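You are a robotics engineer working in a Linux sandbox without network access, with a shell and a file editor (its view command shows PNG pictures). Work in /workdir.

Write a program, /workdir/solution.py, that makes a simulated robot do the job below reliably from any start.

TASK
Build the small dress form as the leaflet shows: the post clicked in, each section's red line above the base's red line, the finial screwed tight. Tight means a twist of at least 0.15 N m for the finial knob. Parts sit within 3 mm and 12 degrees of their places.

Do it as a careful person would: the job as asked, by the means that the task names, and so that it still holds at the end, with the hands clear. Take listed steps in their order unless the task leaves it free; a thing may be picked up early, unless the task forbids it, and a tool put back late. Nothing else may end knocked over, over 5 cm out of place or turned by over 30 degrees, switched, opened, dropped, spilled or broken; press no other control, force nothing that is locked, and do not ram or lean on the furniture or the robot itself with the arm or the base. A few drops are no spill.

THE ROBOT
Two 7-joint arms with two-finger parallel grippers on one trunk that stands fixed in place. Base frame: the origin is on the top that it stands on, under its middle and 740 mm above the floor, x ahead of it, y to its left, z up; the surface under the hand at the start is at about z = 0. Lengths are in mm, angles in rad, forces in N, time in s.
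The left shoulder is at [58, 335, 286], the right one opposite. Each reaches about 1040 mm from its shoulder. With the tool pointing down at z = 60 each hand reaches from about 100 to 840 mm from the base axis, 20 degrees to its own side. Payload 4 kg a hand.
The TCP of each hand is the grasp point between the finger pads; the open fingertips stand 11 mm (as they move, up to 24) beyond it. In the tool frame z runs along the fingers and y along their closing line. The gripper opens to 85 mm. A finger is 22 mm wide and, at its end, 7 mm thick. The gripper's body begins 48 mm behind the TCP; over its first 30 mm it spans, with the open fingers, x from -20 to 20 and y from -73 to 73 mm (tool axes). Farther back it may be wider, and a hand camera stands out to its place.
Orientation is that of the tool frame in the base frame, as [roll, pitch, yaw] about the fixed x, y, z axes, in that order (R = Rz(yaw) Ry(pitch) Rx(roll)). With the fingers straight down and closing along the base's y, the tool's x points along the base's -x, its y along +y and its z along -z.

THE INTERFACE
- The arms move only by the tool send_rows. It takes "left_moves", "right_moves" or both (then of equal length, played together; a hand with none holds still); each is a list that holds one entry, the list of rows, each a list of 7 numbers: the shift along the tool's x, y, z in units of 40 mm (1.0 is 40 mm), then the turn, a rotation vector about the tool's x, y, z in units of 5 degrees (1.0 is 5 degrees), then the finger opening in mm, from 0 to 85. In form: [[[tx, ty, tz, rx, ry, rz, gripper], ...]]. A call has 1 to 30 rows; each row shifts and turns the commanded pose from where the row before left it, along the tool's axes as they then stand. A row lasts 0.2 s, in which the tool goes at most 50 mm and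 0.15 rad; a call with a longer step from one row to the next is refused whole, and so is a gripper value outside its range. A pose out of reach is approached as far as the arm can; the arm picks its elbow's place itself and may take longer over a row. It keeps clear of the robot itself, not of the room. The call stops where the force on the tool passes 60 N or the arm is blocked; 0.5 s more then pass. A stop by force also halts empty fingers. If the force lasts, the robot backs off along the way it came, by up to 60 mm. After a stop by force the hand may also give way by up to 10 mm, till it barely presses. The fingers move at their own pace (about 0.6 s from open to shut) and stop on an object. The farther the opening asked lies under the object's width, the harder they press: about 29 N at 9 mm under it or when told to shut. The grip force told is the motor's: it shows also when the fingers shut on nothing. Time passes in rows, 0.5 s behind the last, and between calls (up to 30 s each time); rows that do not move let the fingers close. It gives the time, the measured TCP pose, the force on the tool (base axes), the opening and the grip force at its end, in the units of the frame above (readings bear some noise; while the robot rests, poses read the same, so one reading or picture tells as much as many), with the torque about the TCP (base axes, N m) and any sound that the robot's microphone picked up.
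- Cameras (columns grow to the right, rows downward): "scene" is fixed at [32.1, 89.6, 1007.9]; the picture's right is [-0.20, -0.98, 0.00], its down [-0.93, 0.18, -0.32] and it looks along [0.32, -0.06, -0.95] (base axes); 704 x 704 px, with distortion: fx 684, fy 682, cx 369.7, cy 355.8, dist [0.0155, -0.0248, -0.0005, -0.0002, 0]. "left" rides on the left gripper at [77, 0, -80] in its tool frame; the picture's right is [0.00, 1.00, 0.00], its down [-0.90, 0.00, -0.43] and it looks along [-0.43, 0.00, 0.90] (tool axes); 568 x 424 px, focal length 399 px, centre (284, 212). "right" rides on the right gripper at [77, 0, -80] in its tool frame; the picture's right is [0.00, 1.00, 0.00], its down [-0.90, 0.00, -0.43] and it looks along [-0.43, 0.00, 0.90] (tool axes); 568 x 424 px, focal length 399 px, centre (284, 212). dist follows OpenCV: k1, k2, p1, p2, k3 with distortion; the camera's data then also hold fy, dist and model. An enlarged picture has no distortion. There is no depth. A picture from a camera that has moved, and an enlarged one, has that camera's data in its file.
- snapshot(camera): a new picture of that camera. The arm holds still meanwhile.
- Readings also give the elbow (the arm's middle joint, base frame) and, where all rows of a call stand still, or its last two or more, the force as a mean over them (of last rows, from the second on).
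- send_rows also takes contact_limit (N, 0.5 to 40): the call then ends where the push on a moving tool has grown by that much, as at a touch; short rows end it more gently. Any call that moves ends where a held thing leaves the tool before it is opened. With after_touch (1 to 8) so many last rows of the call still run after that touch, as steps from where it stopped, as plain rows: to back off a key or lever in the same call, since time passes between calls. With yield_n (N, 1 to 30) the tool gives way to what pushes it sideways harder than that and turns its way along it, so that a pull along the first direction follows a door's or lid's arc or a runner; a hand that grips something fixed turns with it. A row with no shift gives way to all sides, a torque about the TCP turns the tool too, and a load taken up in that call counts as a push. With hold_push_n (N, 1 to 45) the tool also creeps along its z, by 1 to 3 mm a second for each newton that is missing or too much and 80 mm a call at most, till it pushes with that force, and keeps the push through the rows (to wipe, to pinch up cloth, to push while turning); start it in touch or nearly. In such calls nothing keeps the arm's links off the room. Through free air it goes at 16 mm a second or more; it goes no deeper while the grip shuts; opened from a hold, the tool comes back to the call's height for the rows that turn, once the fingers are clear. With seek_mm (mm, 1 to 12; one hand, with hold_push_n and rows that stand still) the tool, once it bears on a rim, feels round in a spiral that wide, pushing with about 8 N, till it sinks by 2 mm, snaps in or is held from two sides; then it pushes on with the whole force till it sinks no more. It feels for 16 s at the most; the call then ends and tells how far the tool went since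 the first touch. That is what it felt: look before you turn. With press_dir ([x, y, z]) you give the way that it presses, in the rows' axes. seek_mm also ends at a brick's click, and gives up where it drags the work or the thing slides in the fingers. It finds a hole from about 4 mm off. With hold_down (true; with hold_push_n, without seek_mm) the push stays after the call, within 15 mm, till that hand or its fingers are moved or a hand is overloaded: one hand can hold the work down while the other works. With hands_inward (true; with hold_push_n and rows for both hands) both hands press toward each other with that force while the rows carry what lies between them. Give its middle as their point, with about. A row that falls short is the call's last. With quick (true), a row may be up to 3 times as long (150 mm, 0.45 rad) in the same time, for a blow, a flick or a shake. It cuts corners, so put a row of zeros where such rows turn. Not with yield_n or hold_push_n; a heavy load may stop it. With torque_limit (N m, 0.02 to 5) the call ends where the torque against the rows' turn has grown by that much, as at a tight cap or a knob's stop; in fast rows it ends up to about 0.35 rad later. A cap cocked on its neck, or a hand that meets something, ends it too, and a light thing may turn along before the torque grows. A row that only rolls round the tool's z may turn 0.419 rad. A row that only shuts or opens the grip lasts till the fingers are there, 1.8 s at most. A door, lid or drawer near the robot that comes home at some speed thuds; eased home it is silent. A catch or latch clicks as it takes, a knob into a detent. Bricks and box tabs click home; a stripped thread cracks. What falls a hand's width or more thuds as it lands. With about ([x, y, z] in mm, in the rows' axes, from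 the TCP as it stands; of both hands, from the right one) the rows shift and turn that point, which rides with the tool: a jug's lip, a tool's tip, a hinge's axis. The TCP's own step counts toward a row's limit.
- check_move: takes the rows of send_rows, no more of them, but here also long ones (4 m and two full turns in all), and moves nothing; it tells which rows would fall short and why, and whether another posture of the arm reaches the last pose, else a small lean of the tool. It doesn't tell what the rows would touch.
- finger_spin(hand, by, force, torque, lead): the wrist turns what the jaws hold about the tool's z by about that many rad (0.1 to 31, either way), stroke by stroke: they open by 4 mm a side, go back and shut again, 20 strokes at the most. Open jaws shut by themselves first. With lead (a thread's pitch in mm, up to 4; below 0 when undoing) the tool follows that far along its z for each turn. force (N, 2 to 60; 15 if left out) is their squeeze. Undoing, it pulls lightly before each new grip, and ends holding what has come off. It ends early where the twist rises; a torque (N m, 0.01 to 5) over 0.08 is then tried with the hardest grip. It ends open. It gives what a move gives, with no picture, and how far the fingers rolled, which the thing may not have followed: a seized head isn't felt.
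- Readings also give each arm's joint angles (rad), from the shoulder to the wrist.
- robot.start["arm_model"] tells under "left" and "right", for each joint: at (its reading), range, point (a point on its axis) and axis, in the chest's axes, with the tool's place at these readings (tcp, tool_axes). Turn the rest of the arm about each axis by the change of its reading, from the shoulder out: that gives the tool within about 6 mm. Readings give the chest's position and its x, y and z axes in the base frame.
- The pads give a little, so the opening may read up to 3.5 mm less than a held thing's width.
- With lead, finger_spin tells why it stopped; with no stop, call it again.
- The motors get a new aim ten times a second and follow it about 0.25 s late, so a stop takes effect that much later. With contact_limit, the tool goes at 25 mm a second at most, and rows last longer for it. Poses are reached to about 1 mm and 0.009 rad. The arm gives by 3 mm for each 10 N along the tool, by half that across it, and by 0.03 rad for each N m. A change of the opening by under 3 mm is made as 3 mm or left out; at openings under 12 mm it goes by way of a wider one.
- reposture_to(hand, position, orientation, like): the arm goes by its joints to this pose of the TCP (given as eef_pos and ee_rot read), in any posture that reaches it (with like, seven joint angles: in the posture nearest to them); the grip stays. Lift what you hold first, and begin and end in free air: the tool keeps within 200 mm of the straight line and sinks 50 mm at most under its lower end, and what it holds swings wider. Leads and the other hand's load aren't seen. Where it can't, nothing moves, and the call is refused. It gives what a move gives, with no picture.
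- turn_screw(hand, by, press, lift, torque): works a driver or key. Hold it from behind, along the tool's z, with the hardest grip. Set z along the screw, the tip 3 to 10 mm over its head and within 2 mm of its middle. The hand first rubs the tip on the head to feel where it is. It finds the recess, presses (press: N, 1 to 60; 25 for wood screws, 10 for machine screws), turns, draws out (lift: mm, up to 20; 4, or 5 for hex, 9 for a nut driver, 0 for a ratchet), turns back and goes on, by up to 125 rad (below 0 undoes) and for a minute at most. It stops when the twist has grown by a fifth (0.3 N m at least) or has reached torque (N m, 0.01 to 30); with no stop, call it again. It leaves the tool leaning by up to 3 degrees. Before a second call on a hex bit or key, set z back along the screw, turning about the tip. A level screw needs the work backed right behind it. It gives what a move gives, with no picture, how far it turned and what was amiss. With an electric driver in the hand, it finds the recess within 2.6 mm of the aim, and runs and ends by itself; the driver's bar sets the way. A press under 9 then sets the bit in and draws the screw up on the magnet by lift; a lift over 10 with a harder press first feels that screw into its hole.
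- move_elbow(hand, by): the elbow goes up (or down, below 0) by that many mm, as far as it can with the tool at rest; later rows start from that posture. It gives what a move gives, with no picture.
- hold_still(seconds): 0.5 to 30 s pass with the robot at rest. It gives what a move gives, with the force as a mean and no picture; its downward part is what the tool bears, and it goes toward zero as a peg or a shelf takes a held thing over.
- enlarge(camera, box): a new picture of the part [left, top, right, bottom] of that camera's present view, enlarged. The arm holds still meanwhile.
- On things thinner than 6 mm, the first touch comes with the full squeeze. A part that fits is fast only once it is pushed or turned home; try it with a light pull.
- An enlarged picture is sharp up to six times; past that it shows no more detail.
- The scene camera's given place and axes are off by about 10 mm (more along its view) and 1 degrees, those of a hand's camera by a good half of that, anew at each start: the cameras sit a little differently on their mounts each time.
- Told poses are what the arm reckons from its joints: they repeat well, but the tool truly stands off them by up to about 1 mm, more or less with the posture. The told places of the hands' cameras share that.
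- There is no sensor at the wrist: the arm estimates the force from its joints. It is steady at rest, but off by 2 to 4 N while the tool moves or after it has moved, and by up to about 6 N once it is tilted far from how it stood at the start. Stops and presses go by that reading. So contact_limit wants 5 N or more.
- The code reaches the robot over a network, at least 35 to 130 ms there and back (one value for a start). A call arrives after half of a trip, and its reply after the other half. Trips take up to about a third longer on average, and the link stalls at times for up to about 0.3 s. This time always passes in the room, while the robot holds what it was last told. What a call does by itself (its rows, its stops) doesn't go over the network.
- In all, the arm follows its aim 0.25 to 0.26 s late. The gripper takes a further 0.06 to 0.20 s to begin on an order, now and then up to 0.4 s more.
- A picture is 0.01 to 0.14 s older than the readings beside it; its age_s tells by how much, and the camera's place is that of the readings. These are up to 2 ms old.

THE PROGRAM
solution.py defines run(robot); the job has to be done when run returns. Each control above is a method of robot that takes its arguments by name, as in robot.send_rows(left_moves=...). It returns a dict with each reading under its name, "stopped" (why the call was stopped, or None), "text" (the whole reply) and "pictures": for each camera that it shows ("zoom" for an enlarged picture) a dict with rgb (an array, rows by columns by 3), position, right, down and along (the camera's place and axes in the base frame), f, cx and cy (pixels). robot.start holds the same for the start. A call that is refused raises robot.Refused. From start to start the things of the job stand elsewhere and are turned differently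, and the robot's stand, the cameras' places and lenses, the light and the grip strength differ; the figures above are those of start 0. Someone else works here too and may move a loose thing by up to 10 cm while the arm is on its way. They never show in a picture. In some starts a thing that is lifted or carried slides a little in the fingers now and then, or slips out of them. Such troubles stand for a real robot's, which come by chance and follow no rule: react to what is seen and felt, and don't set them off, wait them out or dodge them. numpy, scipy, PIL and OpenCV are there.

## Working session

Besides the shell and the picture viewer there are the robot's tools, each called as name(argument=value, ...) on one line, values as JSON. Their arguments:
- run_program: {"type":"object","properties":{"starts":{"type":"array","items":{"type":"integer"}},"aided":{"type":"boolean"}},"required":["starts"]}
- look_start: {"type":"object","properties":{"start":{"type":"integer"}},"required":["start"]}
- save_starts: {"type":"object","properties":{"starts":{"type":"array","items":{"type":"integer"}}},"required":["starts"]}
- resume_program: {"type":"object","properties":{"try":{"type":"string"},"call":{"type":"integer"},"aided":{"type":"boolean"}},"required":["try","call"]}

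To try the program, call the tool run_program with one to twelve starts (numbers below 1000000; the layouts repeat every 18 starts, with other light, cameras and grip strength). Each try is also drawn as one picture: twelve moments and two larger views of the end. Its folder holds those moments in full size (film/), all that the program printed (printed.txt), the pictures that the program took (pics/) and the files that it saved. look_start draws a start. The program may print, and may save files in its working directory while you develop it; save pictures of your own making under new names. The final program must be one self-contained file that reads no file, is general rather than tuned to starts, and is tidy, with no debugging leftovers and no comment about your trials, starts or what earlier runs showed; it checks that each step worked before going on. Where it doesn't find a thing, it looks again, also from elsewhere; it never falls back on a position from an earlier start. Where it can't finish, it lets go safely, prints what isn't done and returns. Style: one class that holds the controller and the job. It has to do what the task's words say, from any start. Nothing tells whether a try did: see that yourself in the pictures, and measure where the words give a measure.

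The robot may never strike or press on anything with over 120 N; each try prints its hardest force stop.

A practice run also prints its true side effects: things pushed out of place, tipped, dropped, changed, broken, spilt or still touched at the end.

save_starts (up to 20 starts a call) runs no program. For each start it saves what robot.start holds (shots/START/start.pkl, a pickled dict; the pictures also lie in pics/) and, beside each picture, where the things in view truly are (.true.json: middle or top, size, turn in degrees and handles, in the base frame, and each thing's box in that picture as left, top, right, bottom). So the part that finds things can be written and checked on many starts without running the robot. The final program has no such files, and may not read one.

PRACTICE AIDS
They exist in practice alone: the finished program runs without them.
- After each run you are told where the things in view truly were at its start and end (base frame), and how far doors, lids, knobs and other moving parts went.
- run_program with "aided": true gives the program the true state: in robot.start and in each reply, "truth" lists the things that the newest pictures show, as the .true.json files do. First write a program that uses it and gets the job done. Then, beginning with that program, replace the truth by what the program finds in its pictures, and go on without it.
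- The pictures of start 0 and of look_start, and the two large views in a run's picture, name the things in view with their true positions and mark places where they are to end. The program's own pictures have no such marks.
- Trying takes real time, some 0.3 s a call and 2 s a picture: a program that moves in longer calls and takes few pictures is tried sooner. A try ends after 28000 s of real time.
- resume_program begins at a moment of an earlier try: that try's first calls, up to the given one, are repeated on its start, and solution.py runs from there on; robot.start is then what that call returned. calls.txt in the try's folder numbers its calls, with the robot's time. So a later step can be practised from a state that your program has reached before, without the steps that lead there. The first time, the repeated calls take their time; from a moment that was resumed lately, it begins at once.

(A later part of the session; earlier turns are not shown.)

```bash
cd /workdir && cat a_geo.py
```

```text
"""Builds the small dress form: the post, four sections, the neck disc and the finial."""
import contextlib
import functools
import itertools
from types import SimpleNamespace

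import cv2
import numpy as np
from numpy.linalg import inv, norm
from scipy import ndimage
from scipy.optimize import least_squares
from scipy.sparse.csgraph import dijkstra
from scipy.spatial import cKDTree
from scipy.spatial.transform import Rotation

HANDS = ("left", "right")
SIDE = {"left": 1, "right": -1}
OTHER = {"left": "right", "right": "left"}
UP = np.array([0.0, 0.0, 1.0])
LENS = np.array([[0.0, -0.90275, -0.43018, 76.9],
                 [1.0, 0.0, 0.0, 0.0],
                 [0.0, -0.43018, 0.90275, -80.6],
                 [0.0, 0.0, 0.0, 1.0]])
ANY, DARK, RED = range(3)
TABLE, WOOD, LINEN, CORK, WALNUT, BRASS, SCARLET, BLACK, STEEL, PAPER, BLUE, UNSEEN = range(12)
# Each material's redness, blueness and brightness against the table's (as logarithms), then their spreads.
PALETTE = np.array([(0.000, 0.00, 0.00, 0.020, 0.030, 0.40), (0.172, -0.21, 0.20, 0.018, 0.040, 0.30),
                    (0.160, -0.10, 0.00, 0.016, 0.035, 0.45), (0.250, -0.20, 0.12, 0.020, 0.028, 0.25),
                    (0.340, -0.14, -0.50, 0.045, 0.075, 0.28), (0.000, -0.80, -0.15, 0.150, 0.220, 0.45),
                    (0.950, 0.00, -0.50, 0.250, 0.090, 0.35), (0.185, 0.06, -0.75, 0.030, 0.045, 0.25),
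                    (0.187, 0.02, 0.15, 0.020, 0.040, 0.28), (0.177, 0.05, 0.72, 0.020, 0.035, 0.18),
                    (0.127, 0.24, -0.10, 0.025, 0.050, 0.50)])
SPOKES = 72


class Unfinished(Exception):
    """The job cannot go on."""


class Mishap(Exception):
    """A step went wrong and has to be tried anew."""


def unit(vector):
    return vector / np.maximum(norm(vector, axis=-1, keepdims=True), 1e-9)


def turn(vector):
    return Rotation.from_rotvec(vector).as_matrix()


def frame(rotation=np.eye(3), at=(0, 0, 0)):
    pose = np.eye(4)
    pose[:3, :3], pose[:3, 3] = rotation, at
    return pose


def spun(degrees, axis=UP):
    return frame(turn(np.radians(degrees) * np.asarray(axis)))


def lift(height):
    return frame(at=UP * height)


def twist(vector):
    return frame(turn(vector[3:]), vector[:3])


def untwist(pose):
    return np.concatenate([pose[:3, 3], Rotation.from_matrix(pose[:3, :3]).as_rotvec()])


def carry(poses, points):
    return np.asarray(points, float) @ np.swapaxes(poses[..., :3, :3], -1, -2) + (
        poses[..., None, :3, 3] if poses.ndim > 2 else poses[:3, 3])


def leaning(yaw, lean=0.0, at=(0, 0, 0)):
    """Tool pose with the camera toward `yaw`; a positive lean raises the camera over the fingers."""
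    return frame(at=at) @ spun(yaw) @ spun(180, (1, 0, 0)) @ spun(lean, (0, 1, 0))


def leverage(tools, points, axes):
    """How each joint shifts the tool (in units of 400 mm) and turns it."""
    return np.concatenate([np.cross(axes, tools[:, None, :3, 3] - points) / 400, axes], 2)


def unwound(q):
    """Of the two sets of shoulder angles that give each posture, the one that is not wound round the back."""
    both = (np.array([q, q * [1, -1, 1, 1, 1, 1, 1] + [np.pi, 0, np.pi, 0, 0, 0, 0]]) + np.pi) % (2 * np.pi) - np.pi
    faults = 2 * (np.abs(both[..., 0] - both[..., 2]) > np.pi) + (both[..., 1] < -0.2)
    return both[faults.argmin(0), np.arange(len(q))]


def tip_reach(width):
    return np.interp(width, [0, 14, 30, 50, 70, 85], [24, 24, 23.3, 21, 16.5, 11])


def path(points, kind):
    """Marks along a line on a surface; seen from outside, the dark or red side is on its left."""
    marks = []
    for start, end in zip(points, points[1:]):
        count = int(np.clip(norm(end - start) / 2, 1, 5) + norm(end - start) / 6)
        places = start + np.outer((np.arange(count) + 0.5) / count, end - start)
        marks.append(np.column_stack([places, np.tile([*unit(end - start), kind], (count, 1))]))
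    return np.vstack(marks)


def slot(a, b, z):
    return path(np.array([(a, b, z), (-a, b, z), (-a, -b, z), (a, -b, z), (a, b, z)])[::1 if z else -1], DARK)


def bore(radius, z):
    angles = np.linspace(0, 2 * np.pi, 25)[::1 if z else -1]
    return path(np.column_stack([radius * np.cos(angles), radius * np.sin(angles), 0 * angles + z]), DARK)


def wedge(spread, *stations):
    """Both borders of the red line, which runs along -y through the stations (radius, z)."""
    left, right = (np.array([(side * r * spread, -r, z) for r, z in stations]) for side in (-1, 1))
    return np.vstack([path(left, RED), path(right[::-1], RED)])


def girth(profile, angles):
    """Radii of rows (z, half length, half depth behind, half depth in front, squareness, bulge of the breast)."""
    _, a, back, front, power, bulge = profile.T[..., None]
    radii = (np.abs(np.cos(angles) / a) ** power
             + np.abs(np.sin(angles) / np.where(angles > np.pi, front, back)) ** power) ** (-1 / power)
    radii += bulge * np.exp(-((np.abs(angles - 1.5 * np.pi) - 0.55) / 0.35) ** 2)
    return radii, np.dstack([radii * np.cos(angles), radii * np.sin(angles), radii * 0 + profile[:, :1]])


def thinned(points, pitch):
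    return np.unique(np.round(points / pitch), axis=0, return_index=True)[1]


def loft(profile, paint, rings=(), marks=()):
    """A body from rows as in `girth`, or (z, radius) where it is round; `paint` gives the material at x, y, z."""
    profile = np.array([(*row, 0)[:6] if len(row) > 2 else (row[0], *[row[1]] * 3, 2, 0) for row in profile], float)
    radii, loops = girth(profile, np.linspace(0, 2 * np.pi, SPOKES + 1))
    levels = profile[:, 0] + 1e-6 * np.arange(len(profile))

    def around(loop):
        return np.vstack([loop[1:], loop[1]]) - np.vstack([loop[-2], loop[:-1]])

    points, normals, marks = [], [], list(marks)
    hull = [loops[0] * [1e-3, 1e-3, 1], *loops, loops[-1] * [1e-3, 1e-3, 1]]
    for low, high in zip(hull, hull[1:]):
        for share in np.linspace(0, 1, 2 + int(norm(high[0] - low[0]) / 3)):
            points.append(low + share * (high - low))
            normals.append(unit(np.cross(around(points[-1]), high - low)))
    for level, kind, way in rings:
        marks.append(path(np.apply_along_axis(lambda line: np.interp(level, levels, line), 0, loops)[::way], kind))
    keep = thinned(np.vstack(points), min(4, radii.max() / 6))
    skin, outward, marks = np.vstack(points)[keep], np.vstack(normals)[keep], np.vstack(marks)
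    marks = np.hstack([marks, outward[cKDTree(skin).query(marks[:, :3])[1]]])
    middle = UP * skin[:, 2].mean()
    return SimpleNamespace(points=np.array(points), normals=np.array(normals), marks=marks, levels=levels, radii=radii,
                           height=profile[-1, 0], middle=middle, span=norm(skin - middle, axis=1).max(), skin=skin,
                           outward=outward, paint=paint(*skin.T) + np.zeros(len(skin), int))


def section(tape, tape_width, *rows):
    """A foam section: linen sides with seams, tape and the red line, and cork ends round a slot."""
    profile = np.array([(*row, 0)[:6] for row in rows])
    top, (_, a, back, front, power, _) = profile[-1, 0], profile.T[..., None]

    def meridian(degrees):
        x, y = (np.sign(v) * abs(v) ** (2 / power) for v in (np.cos(np.radians(degrees)), np.sin(np.radians(degrees))))
        return girth(profile, np.arctan2(y * np.where(y < 0, front, back), x * a) % (2 * np.pi))[1][:, 0]

    def paint(x, y, z):
        return np.select([(abs(x) < 7.5) & (abs(y) < 4.5), abs(x) < -0.15 * y, z % top < 0.01], [BLACK, SCARLET, CORK], LINEN)

    bands = [(266.4, 273.6, RED), (0, 3.8, DARK), (176.2, 180, DARK), *((t - 1.8, t + 1.8, DARK) for t in (60, 120, 240, 300))]
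    marks = [path(line, kind) for low, high, kind in bands for line in (meridian(high), meridian(low)[::-1])]
    x, y, _ = meridian(273.6)[-1]
    marks += [slot(7.5, 4.5, top), slot(7.5, 4.5, 0), wedge(-x / y, (4.5, top), (-y, top))]
    rings = [(top, ANY, 1), (0, ANY, 1), (tape - tape_width / 2, DARK, 2), (tape + tape_width / 2, DARK, -2)]
    return loft(profile, paint, rings, marks)


BAR = (6.8, 3.85, 3.85, 12)
SHAPES = {
    "base": loft([(1.2, 73.8), (10, 75), (12.7, 73.4), (28, 22)], lambda x, y, z: np.where(abs(x) < -0.07 * y, SCARLET, BLACK),
                 (), [slot(7.15, 4.15, 28), wedge(0.0695, (4.15, 28), (22, 28), (73.4, 12.7))]),
    "post": loft([(0, *BAR), (34, *BAR), (34, 8.1), (40.2, 14), (43.8, 14), (43.8, *BAR), (223.2, *BAR),
                  (223.2, 2.9), (243, 2.9), (244, 2.1)], lambda x, y, z: np.where(abs(z - 39) < 5, BRASS, STEEL),
                 [(z, ANY, 1) for z in (0, 43.7, 223.1)]),
    "hip": section(17.6, 2.0, (0, 42.5, 26.9, 24.8, 2.36), (7.5, 43.7, 28.3, 25.7, 2.36), (15, 44.1, 29, 26, 2.36),
                   (22.5, 43.9, 28.9, 26, 2.36), (30, 42.8, 28, 25.8, 2.36), (37.5, 41, 26.3, 25.2, 2.36),
                   (45, 38.3, 24.4, 24.4, 2.36)),
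    "waist": section(23.0, 2.0, (0, 38.4, 24.5, 24.6, 2.36), (7.5, 36.2, 22.8, 24, 2.36), (15, 33.3, 21.2, 23, 2.36),
                     (22.5, 31.6, 20.3, 22.5, 2.36), (30, 31.7, 20.4, 22.7, 2.36), (37.5, 32.6, 20.9, 23.3, 2.36),
                     (45, 33.4, 21.5, 24.2, 2.36)),
    "bust": section(22.6, 1.9, (0, 33.5, 21.6, 24.3, 2.38), (7, 35.3, 22.5, 26, 2.38, 0.3), (14, 36.7, 23.1, 27.7, 2.38, 1.2),
                    (21, 37.9, 23.5, 29, 2.38, 2.4), (28, 38.8, 24, 28.8, 2.38, 2), (35, 39.2, 24.3, 27, 2.38, 0.6),
                    (42, 39.4, 24.5, 25.2, 2.38)),
    "shoulder": section(38.8, 1.0, (0, 39.6, 24.6, 25.4, 2.38), (6, 42.9, 24, 23.9, 2.34), (12, 46, 22.1, 21, 2.31),
                        (18, 45.4, 19.6, 17.6, 2.26), (24, 35.1, 17.3, 15.5, 2.21), (30, 20.4, 15.6, 14.1, 2.17),
                        (35, 15.4, 14.4, 12.7, 2.13), (40, 14.2, 13.2, 12.6, 2.09), (48, 13.3, 12.9, 12.4, 2.04)),
    "disc": loft([(0, 15), (1, 16), (9, 16), (10, 15)], lambda x, y, z: WALNUT, (), [bore(3.5, 10), bore(3.5, 0)]),
    "finial": loft([(0, 10.9), (3.1, 10.9), (4.9, 8.95), (12.2, 8.95), (15.3, 13.35), (26.8, 13.1), (34, 3.9)],
                   lambda x, y, z: np.where(z < 12.3, BRASS, WALNUT), [(0, ANY, 1), (12.2, ANY, 1)], [bore(2.6, 0)]),
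}
SECTIONS = ("hip", "waist", "bust", "shoulder")
ORDER = ("post", *SECTIONS, "disc", "finial")
KINDS = (("base",), ("post",), SECTIONS, ("disc", "finial"))
ROUND = np.array([spun(angle) for angle in range(0, 360, 15)])
SYMMETRY = {"post": ROUND[::12], "disc": ROUND, "finial": ROUND, **{name: ROUND[:1] for name in SECTIONS}}


@functools.cache
def hand_balls(width):
    """The hand as balls (x, y, z, radius with margin) in the tool frame; the pads come first."""
    half, tip = width / 2, tip_reach(width)
    balls = [(x, side * (half + 4), z, 4) for side in (-1, 1) for x in (-7.5, 0, 7.5) for z in tip - np.arange(4, 38, 8)]
    for side, x, share in itertools.product((-1, 1), (-10, 10), np.linspace(0, 1, 4)):
        balls.append((x, side * np.interp(share, (0, 1), (half + 20, 62)), np.interp(share, (0, 1), (tip - 46, -75)), 13))
        balls.append((x, side * np.interp(share, (0, 1), (half + 12, 8)), np.interp(share, (0, 1), (tip - 40, -60)), 12))
    balls += [(0, y, -85, 27) for y in (-18, 18)] + [(0, 0, z, 42) for z in (-115, -150)]
    balls += [(-47, y, z, 17) for y in (-9, 9) for z in (-96, -114)] + [(85, 0, -105, 28), (58, 0, -128, 24)]
    balls += [(62, y, -156, 30) for y in (-32, 0, 32)] + [(0, 0, z, 56) for z in range(-190, -320, -30)]
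    return np.array(balls, float)


def part_balls(name):
    skin = SHAPES[name].skin
    return np.pad(skin[thinned(skin, 14.0)], ((0, 0), (0, 1)), constant_values=4.0)


def ball_points(balls):
    index = np.arange(60) + 0.5
    z = index / 30 - 1
    spread = np.column_stack([np.sqrt(1 - z * z) * np.cos(2.4 * index), np.sqrt(1 - z * z) * np.sin(2.4 * index), z])
    return (balls[:, None, :3] + balls[:, None, 3:] * spread).reshape(-1, 3)


def sheet_points(corner, along, across, pitch):
    lines = [np.linspace(0, 1, int(norm(side) / pitch) + 1)[:, None] * side for side in (along, across)]
    return (corner + lines[0][:, None] + lines[1]).reshape(-1, 3)


STAND = ball_points(np.vstack([np.linspace((-19, 0, 110, 22), (-190, 0, 950, 22), 40),
                               np.linspace((-40, 0, 105, 25), (50, 0, 105, 25), 5),
                               np.linspace((0, 0, 0, 55), (0, 0, 60, 50), 3),
                               *(np.linspace((60, y, 0, 55), (60, y, 290, 50), 10) for y in (-330, 330))]))
SEEDS = np.array([(0.5 + swivel, 0.5, swivel, 1.8, roll, pitch, 0)
                  for swivel in (-1.2, 0, 1.2) for roll in (-1, 1) for pitch in (-1, 1)])
GRID = np.array([-100.0, -900.0])
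CELL = 2.0
GRID_SHAPE = (500, 900)
BOARD = 9.0
SOCKET_FLOOR = 10.0
SOCKET_RIM = 28.0
COLLAR = 43.8
STUD = 20.8
BACK_OFF = 70.0
HOVER = 20.0
EASE = 0.5


def grip_ways(name):
    """Ways to hold a part, each as the tool's pose at the place of contact, how far back the TCP stands, and a cost."""
    if name == "post":
        return [(leaning(yaw, lean, UP * z), depth, 0.6 * (lean > 0) + 0.5 * (z > 100) + abs(abs(lean) - 45) / 40 + depth / 3 - 4)
                for yaw in (0, 90) for z in (80, 160) for lean in (-75, -65, -55, -45, -35, 55, 65, 75, 85) for depth in (13, 22)]
    if name == "finial":
        return [(leaning(0, 0, UP * 21), 7, 0)] + [(leaning(0, lean, UP * 21), 18, abs(abs(lean) % 90 - 45) / 30)
                                                   for lean in (-125, -65, -55, -45, -35, 35, 45, 55, 65, 90, 115, 135)]
    if name == "disc":
        return ([(leaning(0, 0, UP * 5), 21, 0)] + [(leaning(0, lean, UP * 5), 18, 3) for lean in (-55, 55)]
                + [(leaning(0, lean, UP * 8.5) @ frame(at=(6.5 * np.sign(lean), 0, 0)), 18.6, abs(lean) / 30)
                   for lean in (-50, -35, -20, 20, 35, 50)])
    height = SHAPES[name].height
    flip = lift(height) @ spun(180, (0, 1, 0))
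    ways = [(spun(yaw) @ leaning(0, lean, (-np.sign(lean) * offset, 0, 29)), 0, abs(lean) / 100 + offset / 15)
            for yaw in (0, 180) for lean in (0, -20, 20, -30, -38, -45, 45, 52, 60, 70) for offset in (0, 8, 16) if lean or not offset]
    ways += [(leaning(yaw, lean, UP * 29), 8, 1.5) for yaw in (0, 180) for lean in (0, -25, 25)]
    flipped = [(flip @ spun(yaw) @ leaning(0, lean, (-np.sign(lean) * offset, 0, 29)), depth, 1) for yaw in (0, 180)
               for lean, offset, depth in ((0, 0, 0), (0, 0, 8), (-30, 8, 6), (30, 8, 6), (-45, 8, 0), (45, 8, 0))]
    if name == "shoulder":
        return (flipped + [(leaning(yaw, 0, UP * 42), 18, 0) for yaw in range(0, 360, 30)]
                + [(leaning(yaw, lean, UP * 44), 20, 2) for yaw in (90, 270) for lean in (-75, -60, -45, 45, 60, 75)])
    lengthwise = [(side @ leaning(yaw, lean, UP * (height - 6)), 13 if name == "hip" else 8, 3)
                  for side in (np.eye(4), flip) for yaw in (90, 270) for lean in (-20, 0, 20)]
    by_the_ends = [(lift(height / 2) @ spun(roll, (1, 0, 0)) @ leaning(yaw, lean, UP * 16), 18, 1)
                   for roll in (-90, 90) for yaw in (0, 180) for lean in (-25, 0, 25)]
    return ways + flipped + lengthwise + by_the_ends


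@functools.cache
def grips(name, spare):
    """The ways in which the hand fits round a part, centred on what lies between its pads, opened by `spare` more."""
    shape, found = SHAPES[name], []
    tree = cKDTree(shape.skin)
    for contact, depth, cost in grip_ways(name):
        x, y, z = carry(inv(contact @ lift(-depth)), shape.points.reshape(-1, 3)).T
        width = 50
        for _ in range(2):
            between = y[(np.abs(x) < 11) & (z > -16) & (z < min(21.5, tip_reach(width) + 1))]
            width = np.ptp(between)
        pose, balls = contact @ frame(at=(0, between.min() + width / 2, -depth)), hand_balls(round(width))[30:]
        if width < 81.5 and (tree.query(carry(pose, balls[:, :3]))[0] > balls[:, 3] - 2).all():
            found.append(SimpleNamespace(pose=pose, width=width, gape=min(85, width + spare), cost=cost))
    return found
```

```bash
cd /workdir && cat b_vis.py
```

```text
def inside(shape, points, margin=-0.2):
    row = np.interp(points[..., 2], shape.levels, np.arange(len(shape.levels)))
    spoke = np.arctan2(points[..., 1], points[..., 0]) % (2 * np.pi) * SPOKES / (2 * np.pi)
    radius = ndimage.map_coordinates(shape.radii, [row, spoke], order=1, mode="nearest")
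    return ((np.hypot(points[..., 0], points[..., 1]) < radius + margin)
            & (points[..., 2] > shape.levels[0] - margin / 2) & (points[..., 2] < shape.height + margin / 2))


def shift(name, pose, other):
    """How far apart two poses of a part put any bit of it."""
    skin = SHAPES[name].skin
    return norm(carry(pose, skin) - carry(other, skin), axis=1).max()


def outline(shape, eye, covers):
    """The edges that show from `eye` past the covers: their points, their normals across the sight, and their kinds."""
    facing = ((eye - shape.points) * shape.normals).sum(-1)
    rim = []
    for a, b in ((np.s_[:-1], np.s_[1:]), (np.s_[:, :-1], np.s_[:, 1:])):
        flips = facing[a] * facing[b] < 0
        share = (facing[a][flips] / (facing[a][flips] - facing[b][flips]))[:, None]
        rim.append(np.hstack([v[a][flips] * (1 - share) + v[b][flips] * share for v in (shape.points, shape.normals)]))
    rim, marks = np.vstack(rim), shape.marks
    rim = rim[np.hypot(rim[:, 0], rim[:, 1]) > 0.5]
    marks = marks[(marks[:, 6] == ANY) | ((unit(eye - marks[:, :3]) * marks[:, 7:]).sum(1) > 0.3)]
    points = np.vstack([marks[:, :3], rim[:, :3]])
    sight = unit(eye - points)
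    across = unit(np.vstack([np.cross(marks[:, 3:6], sight[:len(marks)]), rim[:, 3:]]))
    kinds = np.concatenate([marks[:, 6], np.full(len(rim), ANY)]).astype(int)
    keep = np.unique(np.round(points / 1.2) @ [1, 1e3, 1e6], return_index=True)[1]
    keep = keep[~inside(shape, points[keep, None] + sight[keep, None] * np.geomspace(0.8, 90, 16)[:, None]).any(1)]
    for name, pose in covers:
        lines = points[keep, None] + sight[keep, None] * np.arange(0, 250, 5.0)[:, None]
        keep = keep[~inside(SHAPES[name], carry(inv(pose), lines), 1.5).any(1)]
    return points[keep], across[keep], kinds[keep]


def pixels(shot, local):
    return shot.centre + shot.f * local[..., :2] / local[..., 2:]


def unmasked(shot):
    """Where the picture is not hidden by the hand's own fingers."""
    mask = np.ones(shot.rgb.shape[:2], np.uint8)
    half, tip = shot.width / 2, tip_reach(shot.width)
    for box in (((-12, 12), (half - 0.5, half + 15), (tip - 45, tip + 1.5)),
                ((-20, 20), (half - 1, half + 35), (-60, tip - 38))):
        for side in (-1, 1):
            corners = carry(inv(shot.camera) @ shot.tool, np.array(list(itertools.product(*box))) * [1, side, 1])
            cv2.fillConvexPoly(mask, cv2.convexHull(pixels(shot, corners).round().astype(np.int32)), 0)
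    return mask


def tones(shot, blur):
    """Brightness, redness and yellowness of a picture."""
    if blur not in shot.cache:
        rgb = shot.rgb.astype(np.float32)
        rgb *= 110 / np.percentile(rgb[::4, ::4].mean(2), 70)
        total = rgb.sum(2) + 30
        planes = [np.log(total + 30), 3 * (rgb[..., 0] - rgb[..., 1]) / total, 3 * (rgb[..., 1] - rgb[..., 2]) / total]
        shot.cache[blur] = cv2.GaussianBlur(np.dstack(planes).astype(np.float32), (0, 0), blur)
    return shot.cache[blur]


def match(shape, pose, shot, reach, covers):
    """For each edge point of the shape: how far across it (mm) the picture's edges lie, and how clear they are."""
    to_camera = inv(shot.camera) @ pose
    points, across, kinds = outline(shape, inv(to_camera)[:3, 3], covers)
    local = carry(to_camera, points)
    uv = pixels(shot, local)
    seen = (local[:, 2] > 20) & (ndimage.map_coordinates(unmasked(shot), uv.T[::-1], order=0) > 0)
    if seen.sum() < 10 + 0.15 * len(seen):
        return None
    points, across, kinds, local, uv = (values[seen] for values in (points, across, kinds, local, uv))
    normal = (across @ to_camera[:3, :3].T)[:, :2]
    flat, scale = unit(normal), shot.f / local[:, 2] / norm(normal, axis=1)
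    step = max(0.5, round(reach * np.median(scale) / 6) / 2)
    offsets = np.arange(-14, 15) * step
    where = (uv[:, None] + flat[:, None] * offsets[:, None]).astype(np.float32)
    along = (flat[:, None, ::-1] * [2, -2] * max(step, 1)).astype(np.float32)
    line = np.mean([cv2.remap(tones(shot, max(1.0, 0.8 * step)), where + k * along, None, cv2.INTER_LINEAR,
                              borderMode=cv2.BORDER_REPLICATE) for k in (-1, 0, 1)], 0)
    slope = (line[:, 2:] - line[:, :-2]) * max(1, 1 / step)
    answer = np.choose(kinds[:, None], [norm(slope * [0.6, 2, 2], axis=2), slope[..., 0] * 0.6, -slope[..., 1]])
    before, here, after = answer[:, :-2], np.maximum(answer[:, 1:-1], 0), answer[:, 2:]
    peak = (here > before) & (here >= after)
    fine = np.where(peak, (before - after) / (2 * np.minimum(before + after - 2 * here, -1e-9)), 0)
    clear = peak * here ** 2 / (here ** 2 + 0.06 ** 2) * np.sqrt(here / answer.max(1, keepdims=True).clip(1e-6))
    return np.hstack([across, np.cross(points - shape.middle, across)]), (offsets[2:-2] + fine * step) / scale[:, None], clear


def fit(name, pose, shots, slack, reaches, covers=(), leeway=0.5):
    """Moves a part onto the pictures' edges. `slack` is the doubt in mm and degrees.

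    The score, from 0 to 1, is the share of its edges that are found within about `leeway` mm.
    """
    shape, middle = SHAPES[name], frame(at=SHAPES[name].middle)
    start, stiff = pose, 1 / (np.array(slack, float) * np.repeat([1, np.pi / 180], 3)) ** 2
    stiff[5] *= 1e8 if name in ("disc", "finial") else 1
    for reach in reaches:
        found = [m for m in (match(shape, pose, shot, reach, covers) for shot in shots) if m]
        if not found:
            return pose, 0.0
        jacobian, gaps, clear = map(np.vstack, zip(*found))
        drift, change = untwist(inv(start @ middle) @ pose @ middle), np.zeros(6)
        for width in reach * np.array([0.7, 0.5, 0.35, 0.25, 0.2, 0.2]):
            miss = gaps - (jacobian @ change)[:, None]
            like = clear * np.exp(-0.5 * (miss / width) ** 2)
            weight, miss = like.max(1), miss[np.arange(len(miss)), like.argmax(1)]
            scaled = jacobian.T * weight / (3 * width) ** 2
            change += np.linalg.solve(scaled @ jacobian + np.diag(stiff), scaled @ miss - stiff * (drift + change))
        pose = pose @ middle @ twist(change) @ inv(middle)
    return pose, (clear * np.exp(-0.5 * ((gaps - (jacobian @ change)[:, None]) / leeway) ** 2)).max(1).mean()


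def hues(rgb):
    light = np.log(cv2.GaussianBlur(rgb.astype(np.float32), (0, 0), 1.2) + 6)
    red, blue = light[..., 0] - light[..., 1], light[..., 2] - light[..., 1]
    return np.dstack([red + 0.55 * blue, blue, light[..., 1]])


def table_colour(shot):
    """The colour of the table in a wide picture, where it is the greenest of the large areas."""
    colours = hues(shot.rgb).reshape(-1, 3)
    return np.median(colours[colours[:, 0] < np.percentile(colours[:, 0], 10) + 0.05], 0)


def materials(shot, table):
    """The likeliest material at each pixel."""
    colours = hues(shot.rgb) - table
    for brightness in (0.3, 1):
        misses = (((colours[..., None, :] - PALETTE[:, :3]) / PALETTE[:, 3:]) ** 2) @ [1, 1, brightness]
        labels = (np.log1p(misses / 6) * 4.5 + 0.4 * np.log(PALETTE[:, 3:]).sum(1)).argmin(-1)
        ground = labels <= WOOD
        if ground.mean() > 0.1:
            colours[..., 2] -= np.median((colours[..., 2] - PALETTE[labels, 2])[ground])
    return cv2.medianBlur(labels.astype(np.uint8), 3)


def labels_at(shot, points):
    uv = pixels(shot, carry(inv(shot.camera), points)).round().clip(0, np.array(shot.labels.shape[::-1]) - 1).astype(int)
    return shot.labels[uv[..., 1], uv[..., 0]]


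@functools.cache
def rests(name):
    """Every way in which a part can lie, as poses with its middle at the origin, and how high that middle then is."""
    shape = SHAPES[name]
    rolls = np.array([spun(angle, (1, 0, 0)) @ frame(at=-shape.middle) for angle in range(0, 360, 2)])
    heights = -carry(rolls, shape.skin)[..., 2].min(1)
    steady = (heights == ndimage.minimum_filter1d(heights, 17, mode="wrap")) & (heights < 50)
    steady[{"base": 1, "disc": 46, "post": 91, "finial": 91}.get(name, 180):] = False
    yaws = np.array([spun(angle) for angle in range(0, 360, 4 if name == "post" else 15)])
    return (yaws @ rolls[steady, None]).reshape(-1, 4, 4), np.repeat(heights[steady], len(yaws))


@functools.cache
def layings(name):
    """Poses in which to let go of a part on level ground, the state that each leaves it in, and how unsure that is.

    A section may also be let go at a tilt, to tip onto its foot or roll onto its side; last comes which poses are such.
    """
    (turns, heights), found = rests(name), []
    for rest in turns[heights < 1.5 * heights.min()][::90 if name == "post" else 24]:
        upright = rest[2, 2] > 0.99
        tilts = ([spun(angle, (1, 0, 0)) for angle in (-38, -30, 30, 38)] if upright else
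                 [spun(angle) for angle in (-70, -55, 55, 70) if rest[2, 2] > -0.9])
        for yaw in ROUND[::24 if upright and name not in SECTIONS else 2]:
            state = found[-1][1] + 1 if found else 0
            found += [(yaw @ rest @ turned, state, 1.0 - upright, False) for turned in SYMMETRY[name]]
            found += [(yaw @ rest @ tilt, state, 9 - 2 * np.trace(tilt), True) for tilt in tilts if name in SECTIONS]
    poses, states, risks, tilted = map(np.array, zip(*found))
    poses[:, :3, 3] -= carry(poses, [SHAPES[name].middle])[:, 0]
    poses[:, 2, 3] -= carry(poses, SHAPES[name].skin)[..., 2].min(1)
    return poses, states, risks, tilted


@functools.cache
def patches(name, count):
    """About `count` samples of a part's surface: places, normals, areas, and what each material found there is worth."""
    shape = SHAPES[name]
    keep = np.random.default_rng(0).random(len(shape.skin)) < count / len(shape.skin) * np.where(shape.paint == SCARLET, 3, 1)
    worth = np.full((keep.sum(), UNSEEN + 1), -1.0)
    worth[:, [*set(shape.paint), PAPER, UNSEEN, *(LINEN, CORK) * (name == "base")]] = 0
    worth[np.arange(keep.sum()), shape.paint[keep]] = 1
    return shape.skin[keep], shape.outward[keep], worth * len(shape.skin) / count


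def likeness(name, poses, shots, count=400):
    """For each pose: how much of the part's visible surface has the right colour less the wrong, and how much shows."""
    points, normals, worth = patches(name, count)
    gain, shown = np.zeros((2, len(poses)))
    for shot in shots:
        eyes = carry(inv(poses), [shot.camera[:3, 3]])[:, 0]
        facing = np.maximum(unit(eyes - SHAPES[name].middle) @ normals.T, 0)
        found = labels_at(shot, carry(poses, points))
        gain += (facing * worth[np.arange(len(points)), found]).sum(1)
        shown += (facing * (found != UNSEEN)).sum(1) * worth.max()
    return gain, shown


def coloured(name, pose, shots):
    """Whether the pictures show a part's colours where it is taken to be."""
    (gain,), (shown,) = likeness(name, pose[None], shots, 1500)
    return gain > 0.2 * shown


def rays(shot, uv, height):
    """Where the lines of sight through these pixels cross a level plane."""
    sight = np.column_stack([(uv - shot.centre) / shot.f, np.ones(len(uv))]) @ shot.camera[:3, :3].T
    return shot.camera[:3, 3] + sight * ((height - shot.camera[2, 3]) / np.minimum(sight[:, 2], -1e-3))[:, None]


def places(name, shot, tree, count):
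    """Up to `count` places in a picture from above that look like the part and that nothing in `tree` hides."""
    shape, (turns, heights) = SHAPES[name], rests(name)
    scale = shot.f / shot.camera[2, 3]
    window, pitch, share = {"base": (2, 12, 0.3), "post": (0.7, 6, 0.5)}.get(name, (0.7, 6, 0.7))
    size, stride = int(window * shape.radii.max() * scale) + 1, int(pitch * scale) + 1
    dense = ndimage.uniform_filter(np.isin(shot.labels, shape.paint).astype(float), size)[::stride, ::stride]
    uv = np.argwhere(dense > share)[:, ::-1] * stride
    spots = rays(shot, uv, 20)
    hidden = tree.query(np.linspace(spots, shot.camera[:3, 3], 40), distance_upper_bound=16)[0].min(0) < 16
    keep = ~hidden & (np.abs(spots[:, :2] - (380, 0)) < (380, 600)).all(1)
    uv, spots, found = uv[keep], spots[keep], []
    if keep.any():
        poses = np.repeat(turns[:, None], len(uv), 1)
        poses[..., :3, 3] += [rays(shot, uv, height + 6) for height in heights]
        gain, shown = np.array([likeness(name, row, [shot], 120) for row in poses]).transpose(1, 0, 2)
        gain = (gain * (gain > 0.3 * shown)).max(0)
        while gain.max() > 0 and len(found) < count:
            found.append(spots[gain.argmax()])
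            gain[norm(spots - found[-1], axis=1) < 1.3 * shape.span] = 0
    return found


def climb(name, pose, shots):
    """Shifts and turns a guess at a part's pose until its colours agree best with the pictures."""
    shape, rng = SHAPES[name], np.random.default_rng(0)
    tilt = 0.7 * (name != "base") / shape.span
    for size in (5, 5, 4, 3, 2.5, 2, 1.5, 1):
        steps, middle = rng.normal(size=(80, 6)) * size * [1, 1, 1, tilt, tilt, 1 / shape.span], frame(at=carry(pose, shape.middle))
        gain = likeness(name, np.array([middle @ twist(step) @ inv(middle) @ pose for step in steps]), shots)[0]
        pose = middle @ twist(steps[np.argsort(-gain)[:6]].mean(0)) @ inv(middle) @ pose
    return pose


def proposals(name, place, shots, turns, count):
    """The poses near a place, turned in the ways given and unlike each other, whose colours agree best with the pictures."""
    grid = np.array(list(itertools.product(range(-12, 13, 4), range(-12, 13, 4), [6]))) + place * [1, 1, 0]
    poses = np.repeat(turns[:, None], len(grid), 1)
    poses[..., :3, 3] += grid - carry(turns, SHAPES[name].skin)[..., 2].min(1)[:, None, None] * UP
    tries = np.array([row[likeness(name, row, shots, 120)[0].argmax()] for row in poses])
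    chosen = []
    for pose in tries[np.argsort(-likeness(name, tries, shots, 1500)[0])]:
        if len(chosen) < count and all(np.trace(pose[:3, :3].T @ other[:3, :3]) < 2 for other in chosen):
            chosen.append(pose)
    return [climb(name, pose, shots) for pose in chosen]


def rivals(name, pose, shots):
    """Poses that are easily taken for this one."""
    if name == "base":
        turned = pose @ np.array([spun(angle) for angle in range(0, 360, 3)])
        return [turned[likeness(name, turned, shots, 6000)[0].argmax()]]
    if name == "post":
        return [lift(up) @ pose @ lift(along) for up in (-10, 0, 10) for along in (-20, -10, 0, 10, 20)]
    return [pose @ spun(180)]


def recognise(name, place, shots, covers=(), tumbled=False):
    """The best score and pose of a part near a place: colours propose ways in which it may lie, and edges decide.

    A part that has tumbled may lean on something, so that it can be turned any way.
    """
    def settle(pose):
        swing = {"base": (2, 2, 8), "post": (8, 8, 0.3)}.get(name, (8, 8, 8))
        pose = fit(name, pose, shots, (5, 5, 5, *swing), (8, 5, 3, 2), covers)[0]
        scores = [fit(name, pose, [shot], (2, 2, 2, 0.7, 0.7, 0.7), (2, 1.5), covers, 0.3)[1] for shot in shots]
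        return np.mean([score for score in scores if score] or 0) * coloured(name, pose, shots), pose

    def better(best, poses):
        return max([best, *map(settle, poses)], key=lambda result: result[0])

    best = better((-1, None), proposals(name, place, shots, rests(name)[0], 3))
    if tumbled and best[0] < 0.5 and name not in ("base", "post"):
        turns = np.array([frame(rotation) for rotation in Rotation.random(900, 0).as_matrix()])
        best = better(best, proposals(name, place, shots, turns @ frame(at=-SHAPES[name].middle), 6))
    best = better(best, rivals(name, best[1], shots))
    return better(best, [best[1] @ spun(90)] * (name == "post"))


def bedded(name, pose):
    """A pose as seen from afar, corrected so that the part rests on the table or a board if it nearly does."""
    lowest = carry(pose, SHAPES[name].skin)[:, 2].min()
    sunk = BOARD * (lowest > BOARD / 2) - lowest
    return lift(sunk * (abs(sunk) < 4 and name != "post")) @ pose
```

```bash
cd /workdir && cat c_arm.py
```

```text
class DressFormBuilder:
    """Drives both arms, finds the parts with the hand cameras and stacks them on the base."""

    def __init__(self, robot):
        self.robot = robot
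        self.state = robot.start
        self.chest = np.array(robot.start["chest position"], float)
        self.links = {hand: {key: np.array(value, float) for key, value in robot.start["arm_model"][hand].items()}
                      for hand in HANDS}
        self.aim = {hand: self.reading(hand) for hand in HANDS}
        self.opening = {hand: 85.0 for hand in HANDS}
        self.trail = {hand: [] for hand in HANDS}
        self.mounts = {hand: np.eye(4) for hand in HANDS}
        self.table = {}
        self.sightings = np.zeros((2, *GRID_SHAPE))
        self.floor = np.zeros(GRID_SHAPE)
        self.room = np.zeros((0, 3))
        self.poses = {}
        self.built = []
        self.held = None
        self.busy = HANDS[0]
        self.clicked = self.tight = False

    # Kinematics and clearance

    def reading(self, hand):
        return frame(Rotation.from_euler("xyz", self.state[hand + "_ee_rot"]).as_matrix(), self.state[hand + "_eef_pos"])

    def joints(self, hand):
        return np.array(self.state[hand + "_joint angles"], float)

    def chain(self, hand, q):
        """Tool poses, joint points and joint axes for rows of joint angles."""
        links = self.links[hand]
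        rotation, shift = np.tile(np.eye(3), (len(q), 1, 1)), np.tile(self.chest, (len(q), 1))
        points, axes = np.empty((2, len(q), 7, 3))
        for i, (point, axis) in enumerate(zip(links["point"], unit(links["axis"]))):
            points[:, i], axes[:, i] = rotation @ point + shift, rotation @ axis
            angle, cross = (q[:, i] - links["at"][i])[:, None, None], np.cross(np.eye(3), axis)
            rotation = rotation @ (np.eye(3) + np.sin(angle) * cross + (1 - np.cos(angle)) * (cross @ cross))
            shift = points[:, i] - rotation @ point
        tools = np.tile(np.eye(4), (len(q), 1, 1))
        tools[:, :3, :3], tools[:, :3, 3] = rotation @ links["tool_axes"].T, rotation @ links["tcp"] + shift
        return tools, points, axes

    def solve(self, hand, q, goals, steps, afresh=False):
        """Joint angles for each goal, with the elbow high and the joints off their ends, and which of them fit."""
        low, high = self.links[hand]["range"].T
        for left in range(steps, -1, -1):
            tools, points, axes = self.chain(hand, q)
            turns = Rotation.from_matrix(goals[:, :3, :3] @ tools[:, :3, :3].transpose(0, 2, 1)).as_rotvec()
            miss = np.hstack([(goals[:, :3, 3] - tools[:, :3, 3]) / 400, turns])
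            if not left:
                return q, norm(miss, axis=1) < 0.01
            jacobian = leverage(tools, points, axes)
            ease = -0.8 * np.clip((2 * q - low - high) / (high - low), -1, 1) ** 7
            ease[:, :3] += np.cross(axes[:, :3], points[:, 3:4] - points[:, :3])[..., 2] / 1500
            ease *= afresh and left > 2
            rest = miss[..., None] - jacobian.transpose(0, 2, 1) @ ease[..., None]
            move = ease + (jacobian @ np.linalg.solve(jacobian.transpose(0, 2, 1) @ jacobian + 1e-3 * np.eye(6), rest))[..., 0]
            q = q + move / np.maximum(1, np.abs(move).max(1, keepdims=True) / 0.6)
            if afresh:
                q[:, 1::2] = np.clip(q[:, 1::2], low[1::2], high[1::2])
                q = unwound(q)

    def arm_points(self, hand):
        points, balls = self.chain(hand, self.joints(hand)[None])[1][0], hand_balls(round(self.opening[hand]))[30::2]
        links = [np.linspace((*points[i], 60), (*points[i + 2], 60), 10) for i in (1, 3)]
        return ball_points(np.vstack([*links, np.column_stack([carry(self.aim[hand], balls[:, :3]), balls[:, 3]])]))

    def obstacles(self, hand, *skip):
        """Everything that this hand has to keep off, as a search tree."""
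        poses = {name: pose for name, pose in self.poses.items() if name not in skip}
        if self.held and self.held.hand != hand:
            poses[self.held.name] = self.carried()
        parts = [carry(pose, SHAPES[name].skin) for name, pose in poses.items()]
        return cKDTree(np.vstack([STAND, self.room, self.arm_points(OTHER[hand]), *parts]))

    def hand_gap(self, tree, tools, balls):
        """How far the balls, carried by each tool pose, stay from things; negative where they touch the ground."""
        centres = carry(tools, balls[:, :3])
        gap = np.minimum(tree.query(centres, distance_upper_bound=100)[0], 100) - balls[:, 3]
        cells = np.moveaxis((centres[..., :2] - GRID) / CELL, -1, 0)
        over = centres[..., 2] - balls[:, 3] - ndimage.map_coordinates(self.floor, cells, order=0)
        return np.where(over < 1, np.minimum(gap, over - 1), gap).min(-1)

    def arm_gap(self, hand, tree, q):
        """How far the links stay from things and the hand from its own upper arm.

        Near a singular posture, where the arm misjudges the force on the tool, the gap counts as small too.
        """
        tools, points, axes = self.chain(hand, q)
        jacobian = leverage(tools, points, axes)
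        freedom = np.sqrt(np.abs(np.linalg.eigvalsh(jacobian.transpose(0, 2, 1) @ jacobian)[:, 0]))
        shoulder, elbow, wrist = points[:, 1], points[:, 3], points[:, 5]
        upper = np.linspace(shoulder, elbow, 8, axis=1)
        links = np.hstack([upper[:, 4:], np.linspace(elbow, wrist, 6, axis=1)])
        gap = np.minimum(tree.query(links, distance_upper_bound=120)[0], links[..., 2]).min(1) - 62
        own = carry(tools, [(0, 0, 0), (0, 0, -80), (70, 0, -120), (0, 0, -190)])
        return np.min([gap, norm(own[:, :, None] - upper[:, None], axis=3).min((1, 2)) - 110, 1000 * freedom - 50], 0)

    def reach(self, hand, tree, routes, caution):
        """For each route of tool poses: what it costs the arm to follow it from several postures, and those postures."""
        low, high = self.links[hand]["range"].T
        seeds = np.vstack([SEEDS, self.joints(hand)])
        goals = np.repeat(routes, len(seeds), 0)
        first, fits = self.solve(hand, np.tile(seeds, (len(routes), 1)), goals[:, 0], 22, afresh=True)
        live, q, cost = np.arange(len(first)), first, np.zeros(len(first))
        for i in range(routes.shape[1]):
            if i:
                q, fits = self.solve(hand, q, goals[live, i], 5)
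            margin, gap = np.minimum(q - low, high - q), self.arm_gap(hand, tree, q)
            strain = (12 * (np.maximum(0.4 - margin, 0) ** 2).sum(1) + 4 * np.maximum(0.4 - np.abs(q[:, 5]), 0)
                      + 8 * np.maximum(0.8 - np.abs(q[:, 3]), 0)
                      + np.maximum(30 - gap, 0) / 20 + np.maximum(550 - self.chain(hand, q)[1][:, 3, 2], 0) / 150)
            good = fits & (margin.min(1) > 0.05 + 0.015 * caution) & (gap > 2 * caution)
            cost[live] = np.where(good, np.maximum(cost[live], strain), np.inf)
            live, q = live[good], q[good]
            if not len(live):
                break
        cost += 0.06 * np.abs(first - self.joints(hand)).sum(1)
        return cost.reshape(len(routes), -1), first.reshape(len(routes), -1, 7)

    def rate(self, hand, tree, routes, widths, caution=0):
        """Like `reach`, for a bundle of routes per entry of `widths`; the hand has to pass clear at those widths.

        `caution` widens the margins, by so many mm at the gripper's body.
        """
        def balls(width):
            plain = hand_balls(round(width))
            return plain + np.outer(np.clip(-plain[:, 2] / 80, 0, 2), (0, 0, 0, caution))

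        dense = np.concatenate([routes[:, :, :1], *np.linspace(routes[:, :, :-1], routes[:, :, 1:], 5)[1:]], 2)
        gap = np.array([np.min([self.hand_gap(tree, tools, balls(width)) for width in some], (0, 2))
                        for tools, some in zip(dense, widths)])
        size, clear = (*gap.shape, len(SEEDS) + 1), gap > 0
        cost, q = np.full(size, np.inf), np.zeros((*size, 7))
        if clear.any():
            cost[clear], q[clear] = self.reach(hand, tree, routes[clear], caution)
        return cost + 2 * (np.maximum(12 - gap[..., None], 0) / 12) ** 2, q

    # Motion

    def assume(self, hand, pose):
        """Takes the tool to be at a pose, unless the reading, which is noisy, clearly says otherwise."""
        gap = untwist(inv(pose) @ self.reading(hand))
        agrees = norm(gap[:3]) < 3.5 and norm(gap[3:]) < 0.03
        self.aim[hand] = pose if agrees else self.reading(hand)
        return agrees

    def note(self, reply):
        """Takes in a reply, and notices the post's click and when the held part has gone from the fingers."""
        self.state = reply
        self.clicked |= "snap" in reply["text"]
        for hand in HANDS:
            self.assume(hand, self.aim[hand])
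        held = self.held
        if held and (reply[held.hand + "_width"] < 0.4 * held.width or reply[held.hand + "_finger_force"] < 0.8
                     or "left the tool" in reply["text"]):
            self.held = None
            raise Mishap("it slipped out of the fingers")
        return reply

    def send(self, hand, rows, **options):
        return self.note(self.robot.send_rows(**{hand + "_moves": [rows]}, **options))

    def rest(self, hand, rows=1, **options):
        return self.send(hand, [[0, 0, 0, 0, 0, 0, self.opening[hand]]] * rows, **options)

    def jaws(self, hand, opening):
        self.opening[hand] = float(opening)
        return self.rest(hand)[hand + "_width"]

    def glide(self, hand, goal, stride=30.0, **options):
        """Moves the tool in a straight line; tells whether it got there."""
        start = self.aim[hand]
        way = untwist(inv(start) @ goal)
        count = int(np.ceil(max(norm(way[:3]) / stride, 250 * norm(way[3:]) / stride, 1)))
        rows = [[*(turn(-way[3:] * i / count) @ way[:3] / count / 40), *np.degrees(way[3:]) / count / 5,
                 self.opening[hand]] for i in range(count)]
        for i in range(0, count, 30):
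            if self.send(hand, np.array(rows[i:i + 30]).tolist(), **options)["stopped"]:
                done = untwist(inv(start) @ self.reading(hand))[:3] @ way[:3] / max(way[:3] @ way[:3], 1)
                self.assume(hand, start @ twist(way * done))
                return False
        return self.assume(hand, goal)

    def laden(self, hand):
        return self.held is not None and self.held.hand == hand

    def load_balls(self, hand):
        balls = hand_balls(round(self.state[hand + "_width"]))
        if self.laden(hand):
            load = part_balls(self.held.name)
            balls = np.vstack([balls, np.column_stack([carry(self.held.pose, load[:, :3]), load[:, 3]])])
        return balls

    def waypoints(self, hand, ends):
        """Random postures: beside and over the ends of a way, along the tool's line between them, and far afield."""
        (low, high), rng = self.links[hand]["range"].T, np.random.default_rng(len(self.trail[hand]))
        tools, picks = self.chain(hand, ends)[0], rng.integers(1, len(ends), 300)
        shares, scatter = rng.random((300, 2)), np.linspace(0.1, 1.1, 300)[:, None]
        guesses = rng.normal(ends[0] + shares[:, :1] * (ends[picks] - ends[0]), scatter ** 2).clip(low + 0.1, high - 0.1)
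        between = self.chain(hand, guesses)[0]
        between[:, :3, 3] = (tools[0, :3, 3] + shares[:, [0, 0, 1]] * (tools[picks] - tools[0])[:, :3, 3]
                             + rng.uniform((-80, -80, 0), (80, 80, 100), (300, 3)) * scatter)
        aims = np.vstack([*(lift(height) @ tools for height in (40, 100, 170, 260)), tools @ lift(-80), between])
        near, fits = self.solve(hand, np.vstack([*[ends] * 5, guesses]), aims, 8)
        far = rng.normal(ends[picks] / 2 + ends[0] / 2, scatter).clip(low + 0.1, high - 0.1)
        return np.vstack([*self.trail[hand][-16:], near[fits & ((low + 0.1 < near) & (near < high - 0.1)).all(1)], far])

    def find_way(self, hand, goals, costs, margin):
        """Picks a goal posture and the postures to pass on the way, so that arm, hand and load stay clear by the margin.

        It searches a random roadmap for the cheapest way and tests only the links that such a way uses; a barred link
        makes those like it dearer. With a load, a short and low way is the cheaper one.
        """
        tree, balls, ends = self.obstacles(hand), self.load_balls(hand), np.vstack([self.joints(hand), goals])

        def gap(q):
            tools = self.chain(hand, q)[0]
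            ground = (carry(tools, balls[:, :3])[..., 2] - balls[:, 3]).min(1) - BOARD
            return np.min([self.hand_gap(tree, tools, balls), self.arm_gap(hand, tree, q), ground], 0)

        @functools.cache
        def barred(a, b, stride):
            q = np.linspace(nodes[a], nodes[b], 3 + int(np.abs(nodes[b] - nodes[a]).sum() / stride))
            need = np.min([np.minimum(margin, room[i] - 3 + 12 * np.abs(q - nodes[i]).sum(1)) for i in (a, b)], 0)
            return (gap(q) <= need).any()

        nodes = np.vstack([ends, self.waypoints(hand, ends)])
        room = gap(nodes)
        keep = (room > margin * 0.6) | (np.arange(len(nodes)) < len(ends))
        nodes, room = nodes[keep], room[keep]
        apart = np.abs(nodes - nodes[:, None]).sum(2) ** 2
        lengths = 1 + apart / 4
        if self.laden(hand):
            tools, points, axes = self.chain(hand, nodes)
            runs = 400 * (nodes - nodes[:, None]) @ leverage(tools, points, axes)[..., :3]
            risks = norm(runs, axis=2) * np.maximum(tools[:, 2, 3, None] + runs[..., 2] / 4, 60)
            lengths += (risks + risks.T) / 5000
        for _ in range(1000):
            distances, before = dijkstra(lengths, indices=0, return_predecessors=True)
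            way = [1 + np.argmin(costs + distances[1:len(ends)] / 10)]
            if before[way[0]] < 0:
                break
            while way[0]:
                way.insert(0, before[way[0]])
            link = next((link for stride in (0.4, 0.06) for link in zip(way, way[1:]) if barred(*link, stride)), None)
            if link is None:
                return way[-1] - 1, list(nodes[way])
            lengths += 2 * np.outer(np.exp(-apart[link[0]] / 16), np.exp(-apart[link[1]] / 2))
            lengths[link] = np.inf
        return None, None

    def swing(self, hand, a, b, goal=None):
        """Goes from posture `a` to `b`, in parts short enough for the tool to keep a tame course; gently with a load."""
        tools, (bulge, stride) = self.chain(hand, np.linspace(a, b, 9))[0], (6, 0.5) if self.laden(hand) else (70, 1.7)
        places = tools[:, :3, 3]
        tame = (norm(places - np.linspace(places[0], places[-1], 9), axis=1).max() < bulge
                and places[:, 2].min() > places[[0, -1], 2].min() - 25 and np.abs(b - a).max() < stride)
        pose = tools[-1] if goal is None else goal
        if tame:
            if self.laden(hand) and self.glide(hand, pose, 10) and np.abs(self.joints(hand) - b).max() < 0.15:
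                return True
            try:
                reply = self.robot.reposture_to(hand=hand, position=pose[:3, 3].tolist(), like=b.tolist(),
                                                orientation=Rotation.from_matrix(pose[:3, :3]).as_euler("xyz").tolist())
                self.aim[hand] = pose
                return not self.note(reply)["stopped"] and np.abs(self.joints(hand) - b).max() < 0.6
            except self.robot.Refused:
                if np.abs(b - a).max() < 0.3:
                    return False
        return self.swing(hand, a, (a + b) / 2) and self.swing(hand, (a + b) / 2, b, goal)

    def travel(self, hand, goals, cost, q):
        """Takes the tool through free air to the cheapest goal that it can get to, and tells which, or None."""
        order = []
        for i, k in zip(*np.unravel_index(np.argsort(cost, None)[:np.isfinite(cost).sum()], cost.shape)):
            if len(order) < 48 and all(np.abs(q[i, k] - q[other]).sum() > 0.5 for other in order):
                order.append((i, k))
        for count, margin in ((12, 25), (48, 25), (48, 15), (48, 15)):
            some = tuple(np.transpose(order[:count]))
            best, way = self.find_way(hand, q[some], cost[some], margin) if order else (None, None)
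            if way is not None:
                i = order.pop(best)[0]
                self.trail[hand] += way
                if all(self.swing(hand, a, b, goals[i] if b is way[-1] else None) for a, b in zip(way, way[1:])):
                    return i
        return None

    def rate_poses(self, hand, goals):
        routes = np.array(goals)[None, :, None]
        (cost,), (q,) = self.rate(hand, self.obstacles(hand), routes, [[self.state[hand + "_width"]]])
        return cost, q

    def go_to_any(self, hand, goals, costs=0.0):
        cost, q = self.rate_poses(hand, goals)
        return self.travel(hand, goals, cost + np.reshape(costs, (-1, 1)), q) is not None

    def picture(self, hand, point=None, radius=None):
        """A picture by the hand's camera, enlarged round `point` if one is given."""
        if point is None:
            shot = self.robot.snapshot(camera=hand)["pictures"][hand]
        else:
            x, y, z = carry(inv(self.aim[hand] @ LENS @ self.mounts[hand]), point)
            size = np.array([284.0, 212.0])
            half = size * np.clip(399 * radius / max(z, 1) / 212, 1 / 6, 1)
            middle = np.clip(size + 399 * np.array([x, y]) / max(z, 1), half, 2 * size - half)
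            box = np.round([*(middle - half), *(middle + half)]).astype(int).tolist()
            shot = self.robot.enlarge(camera=hand, box=box)["pictures"]["zoom"]
        axes = Rotation.from_matrix(np.column_stack([shot["right"], shot["down"], shot["along"]])).as_matrix()
        told = frame(axes, shot["position"])
        self.aim[hand] = told @ inv(LENS)
        return SimpleNamespace(rgb=shot["rgb"], tool=self.aim[hand], camera=told @ self.mounts[hand], f=shot["f"], cache={},
                               centre=np.array([shot["cx"], shot["cy"]]) - 0.5, width=self.state[hand + "_width"])
```

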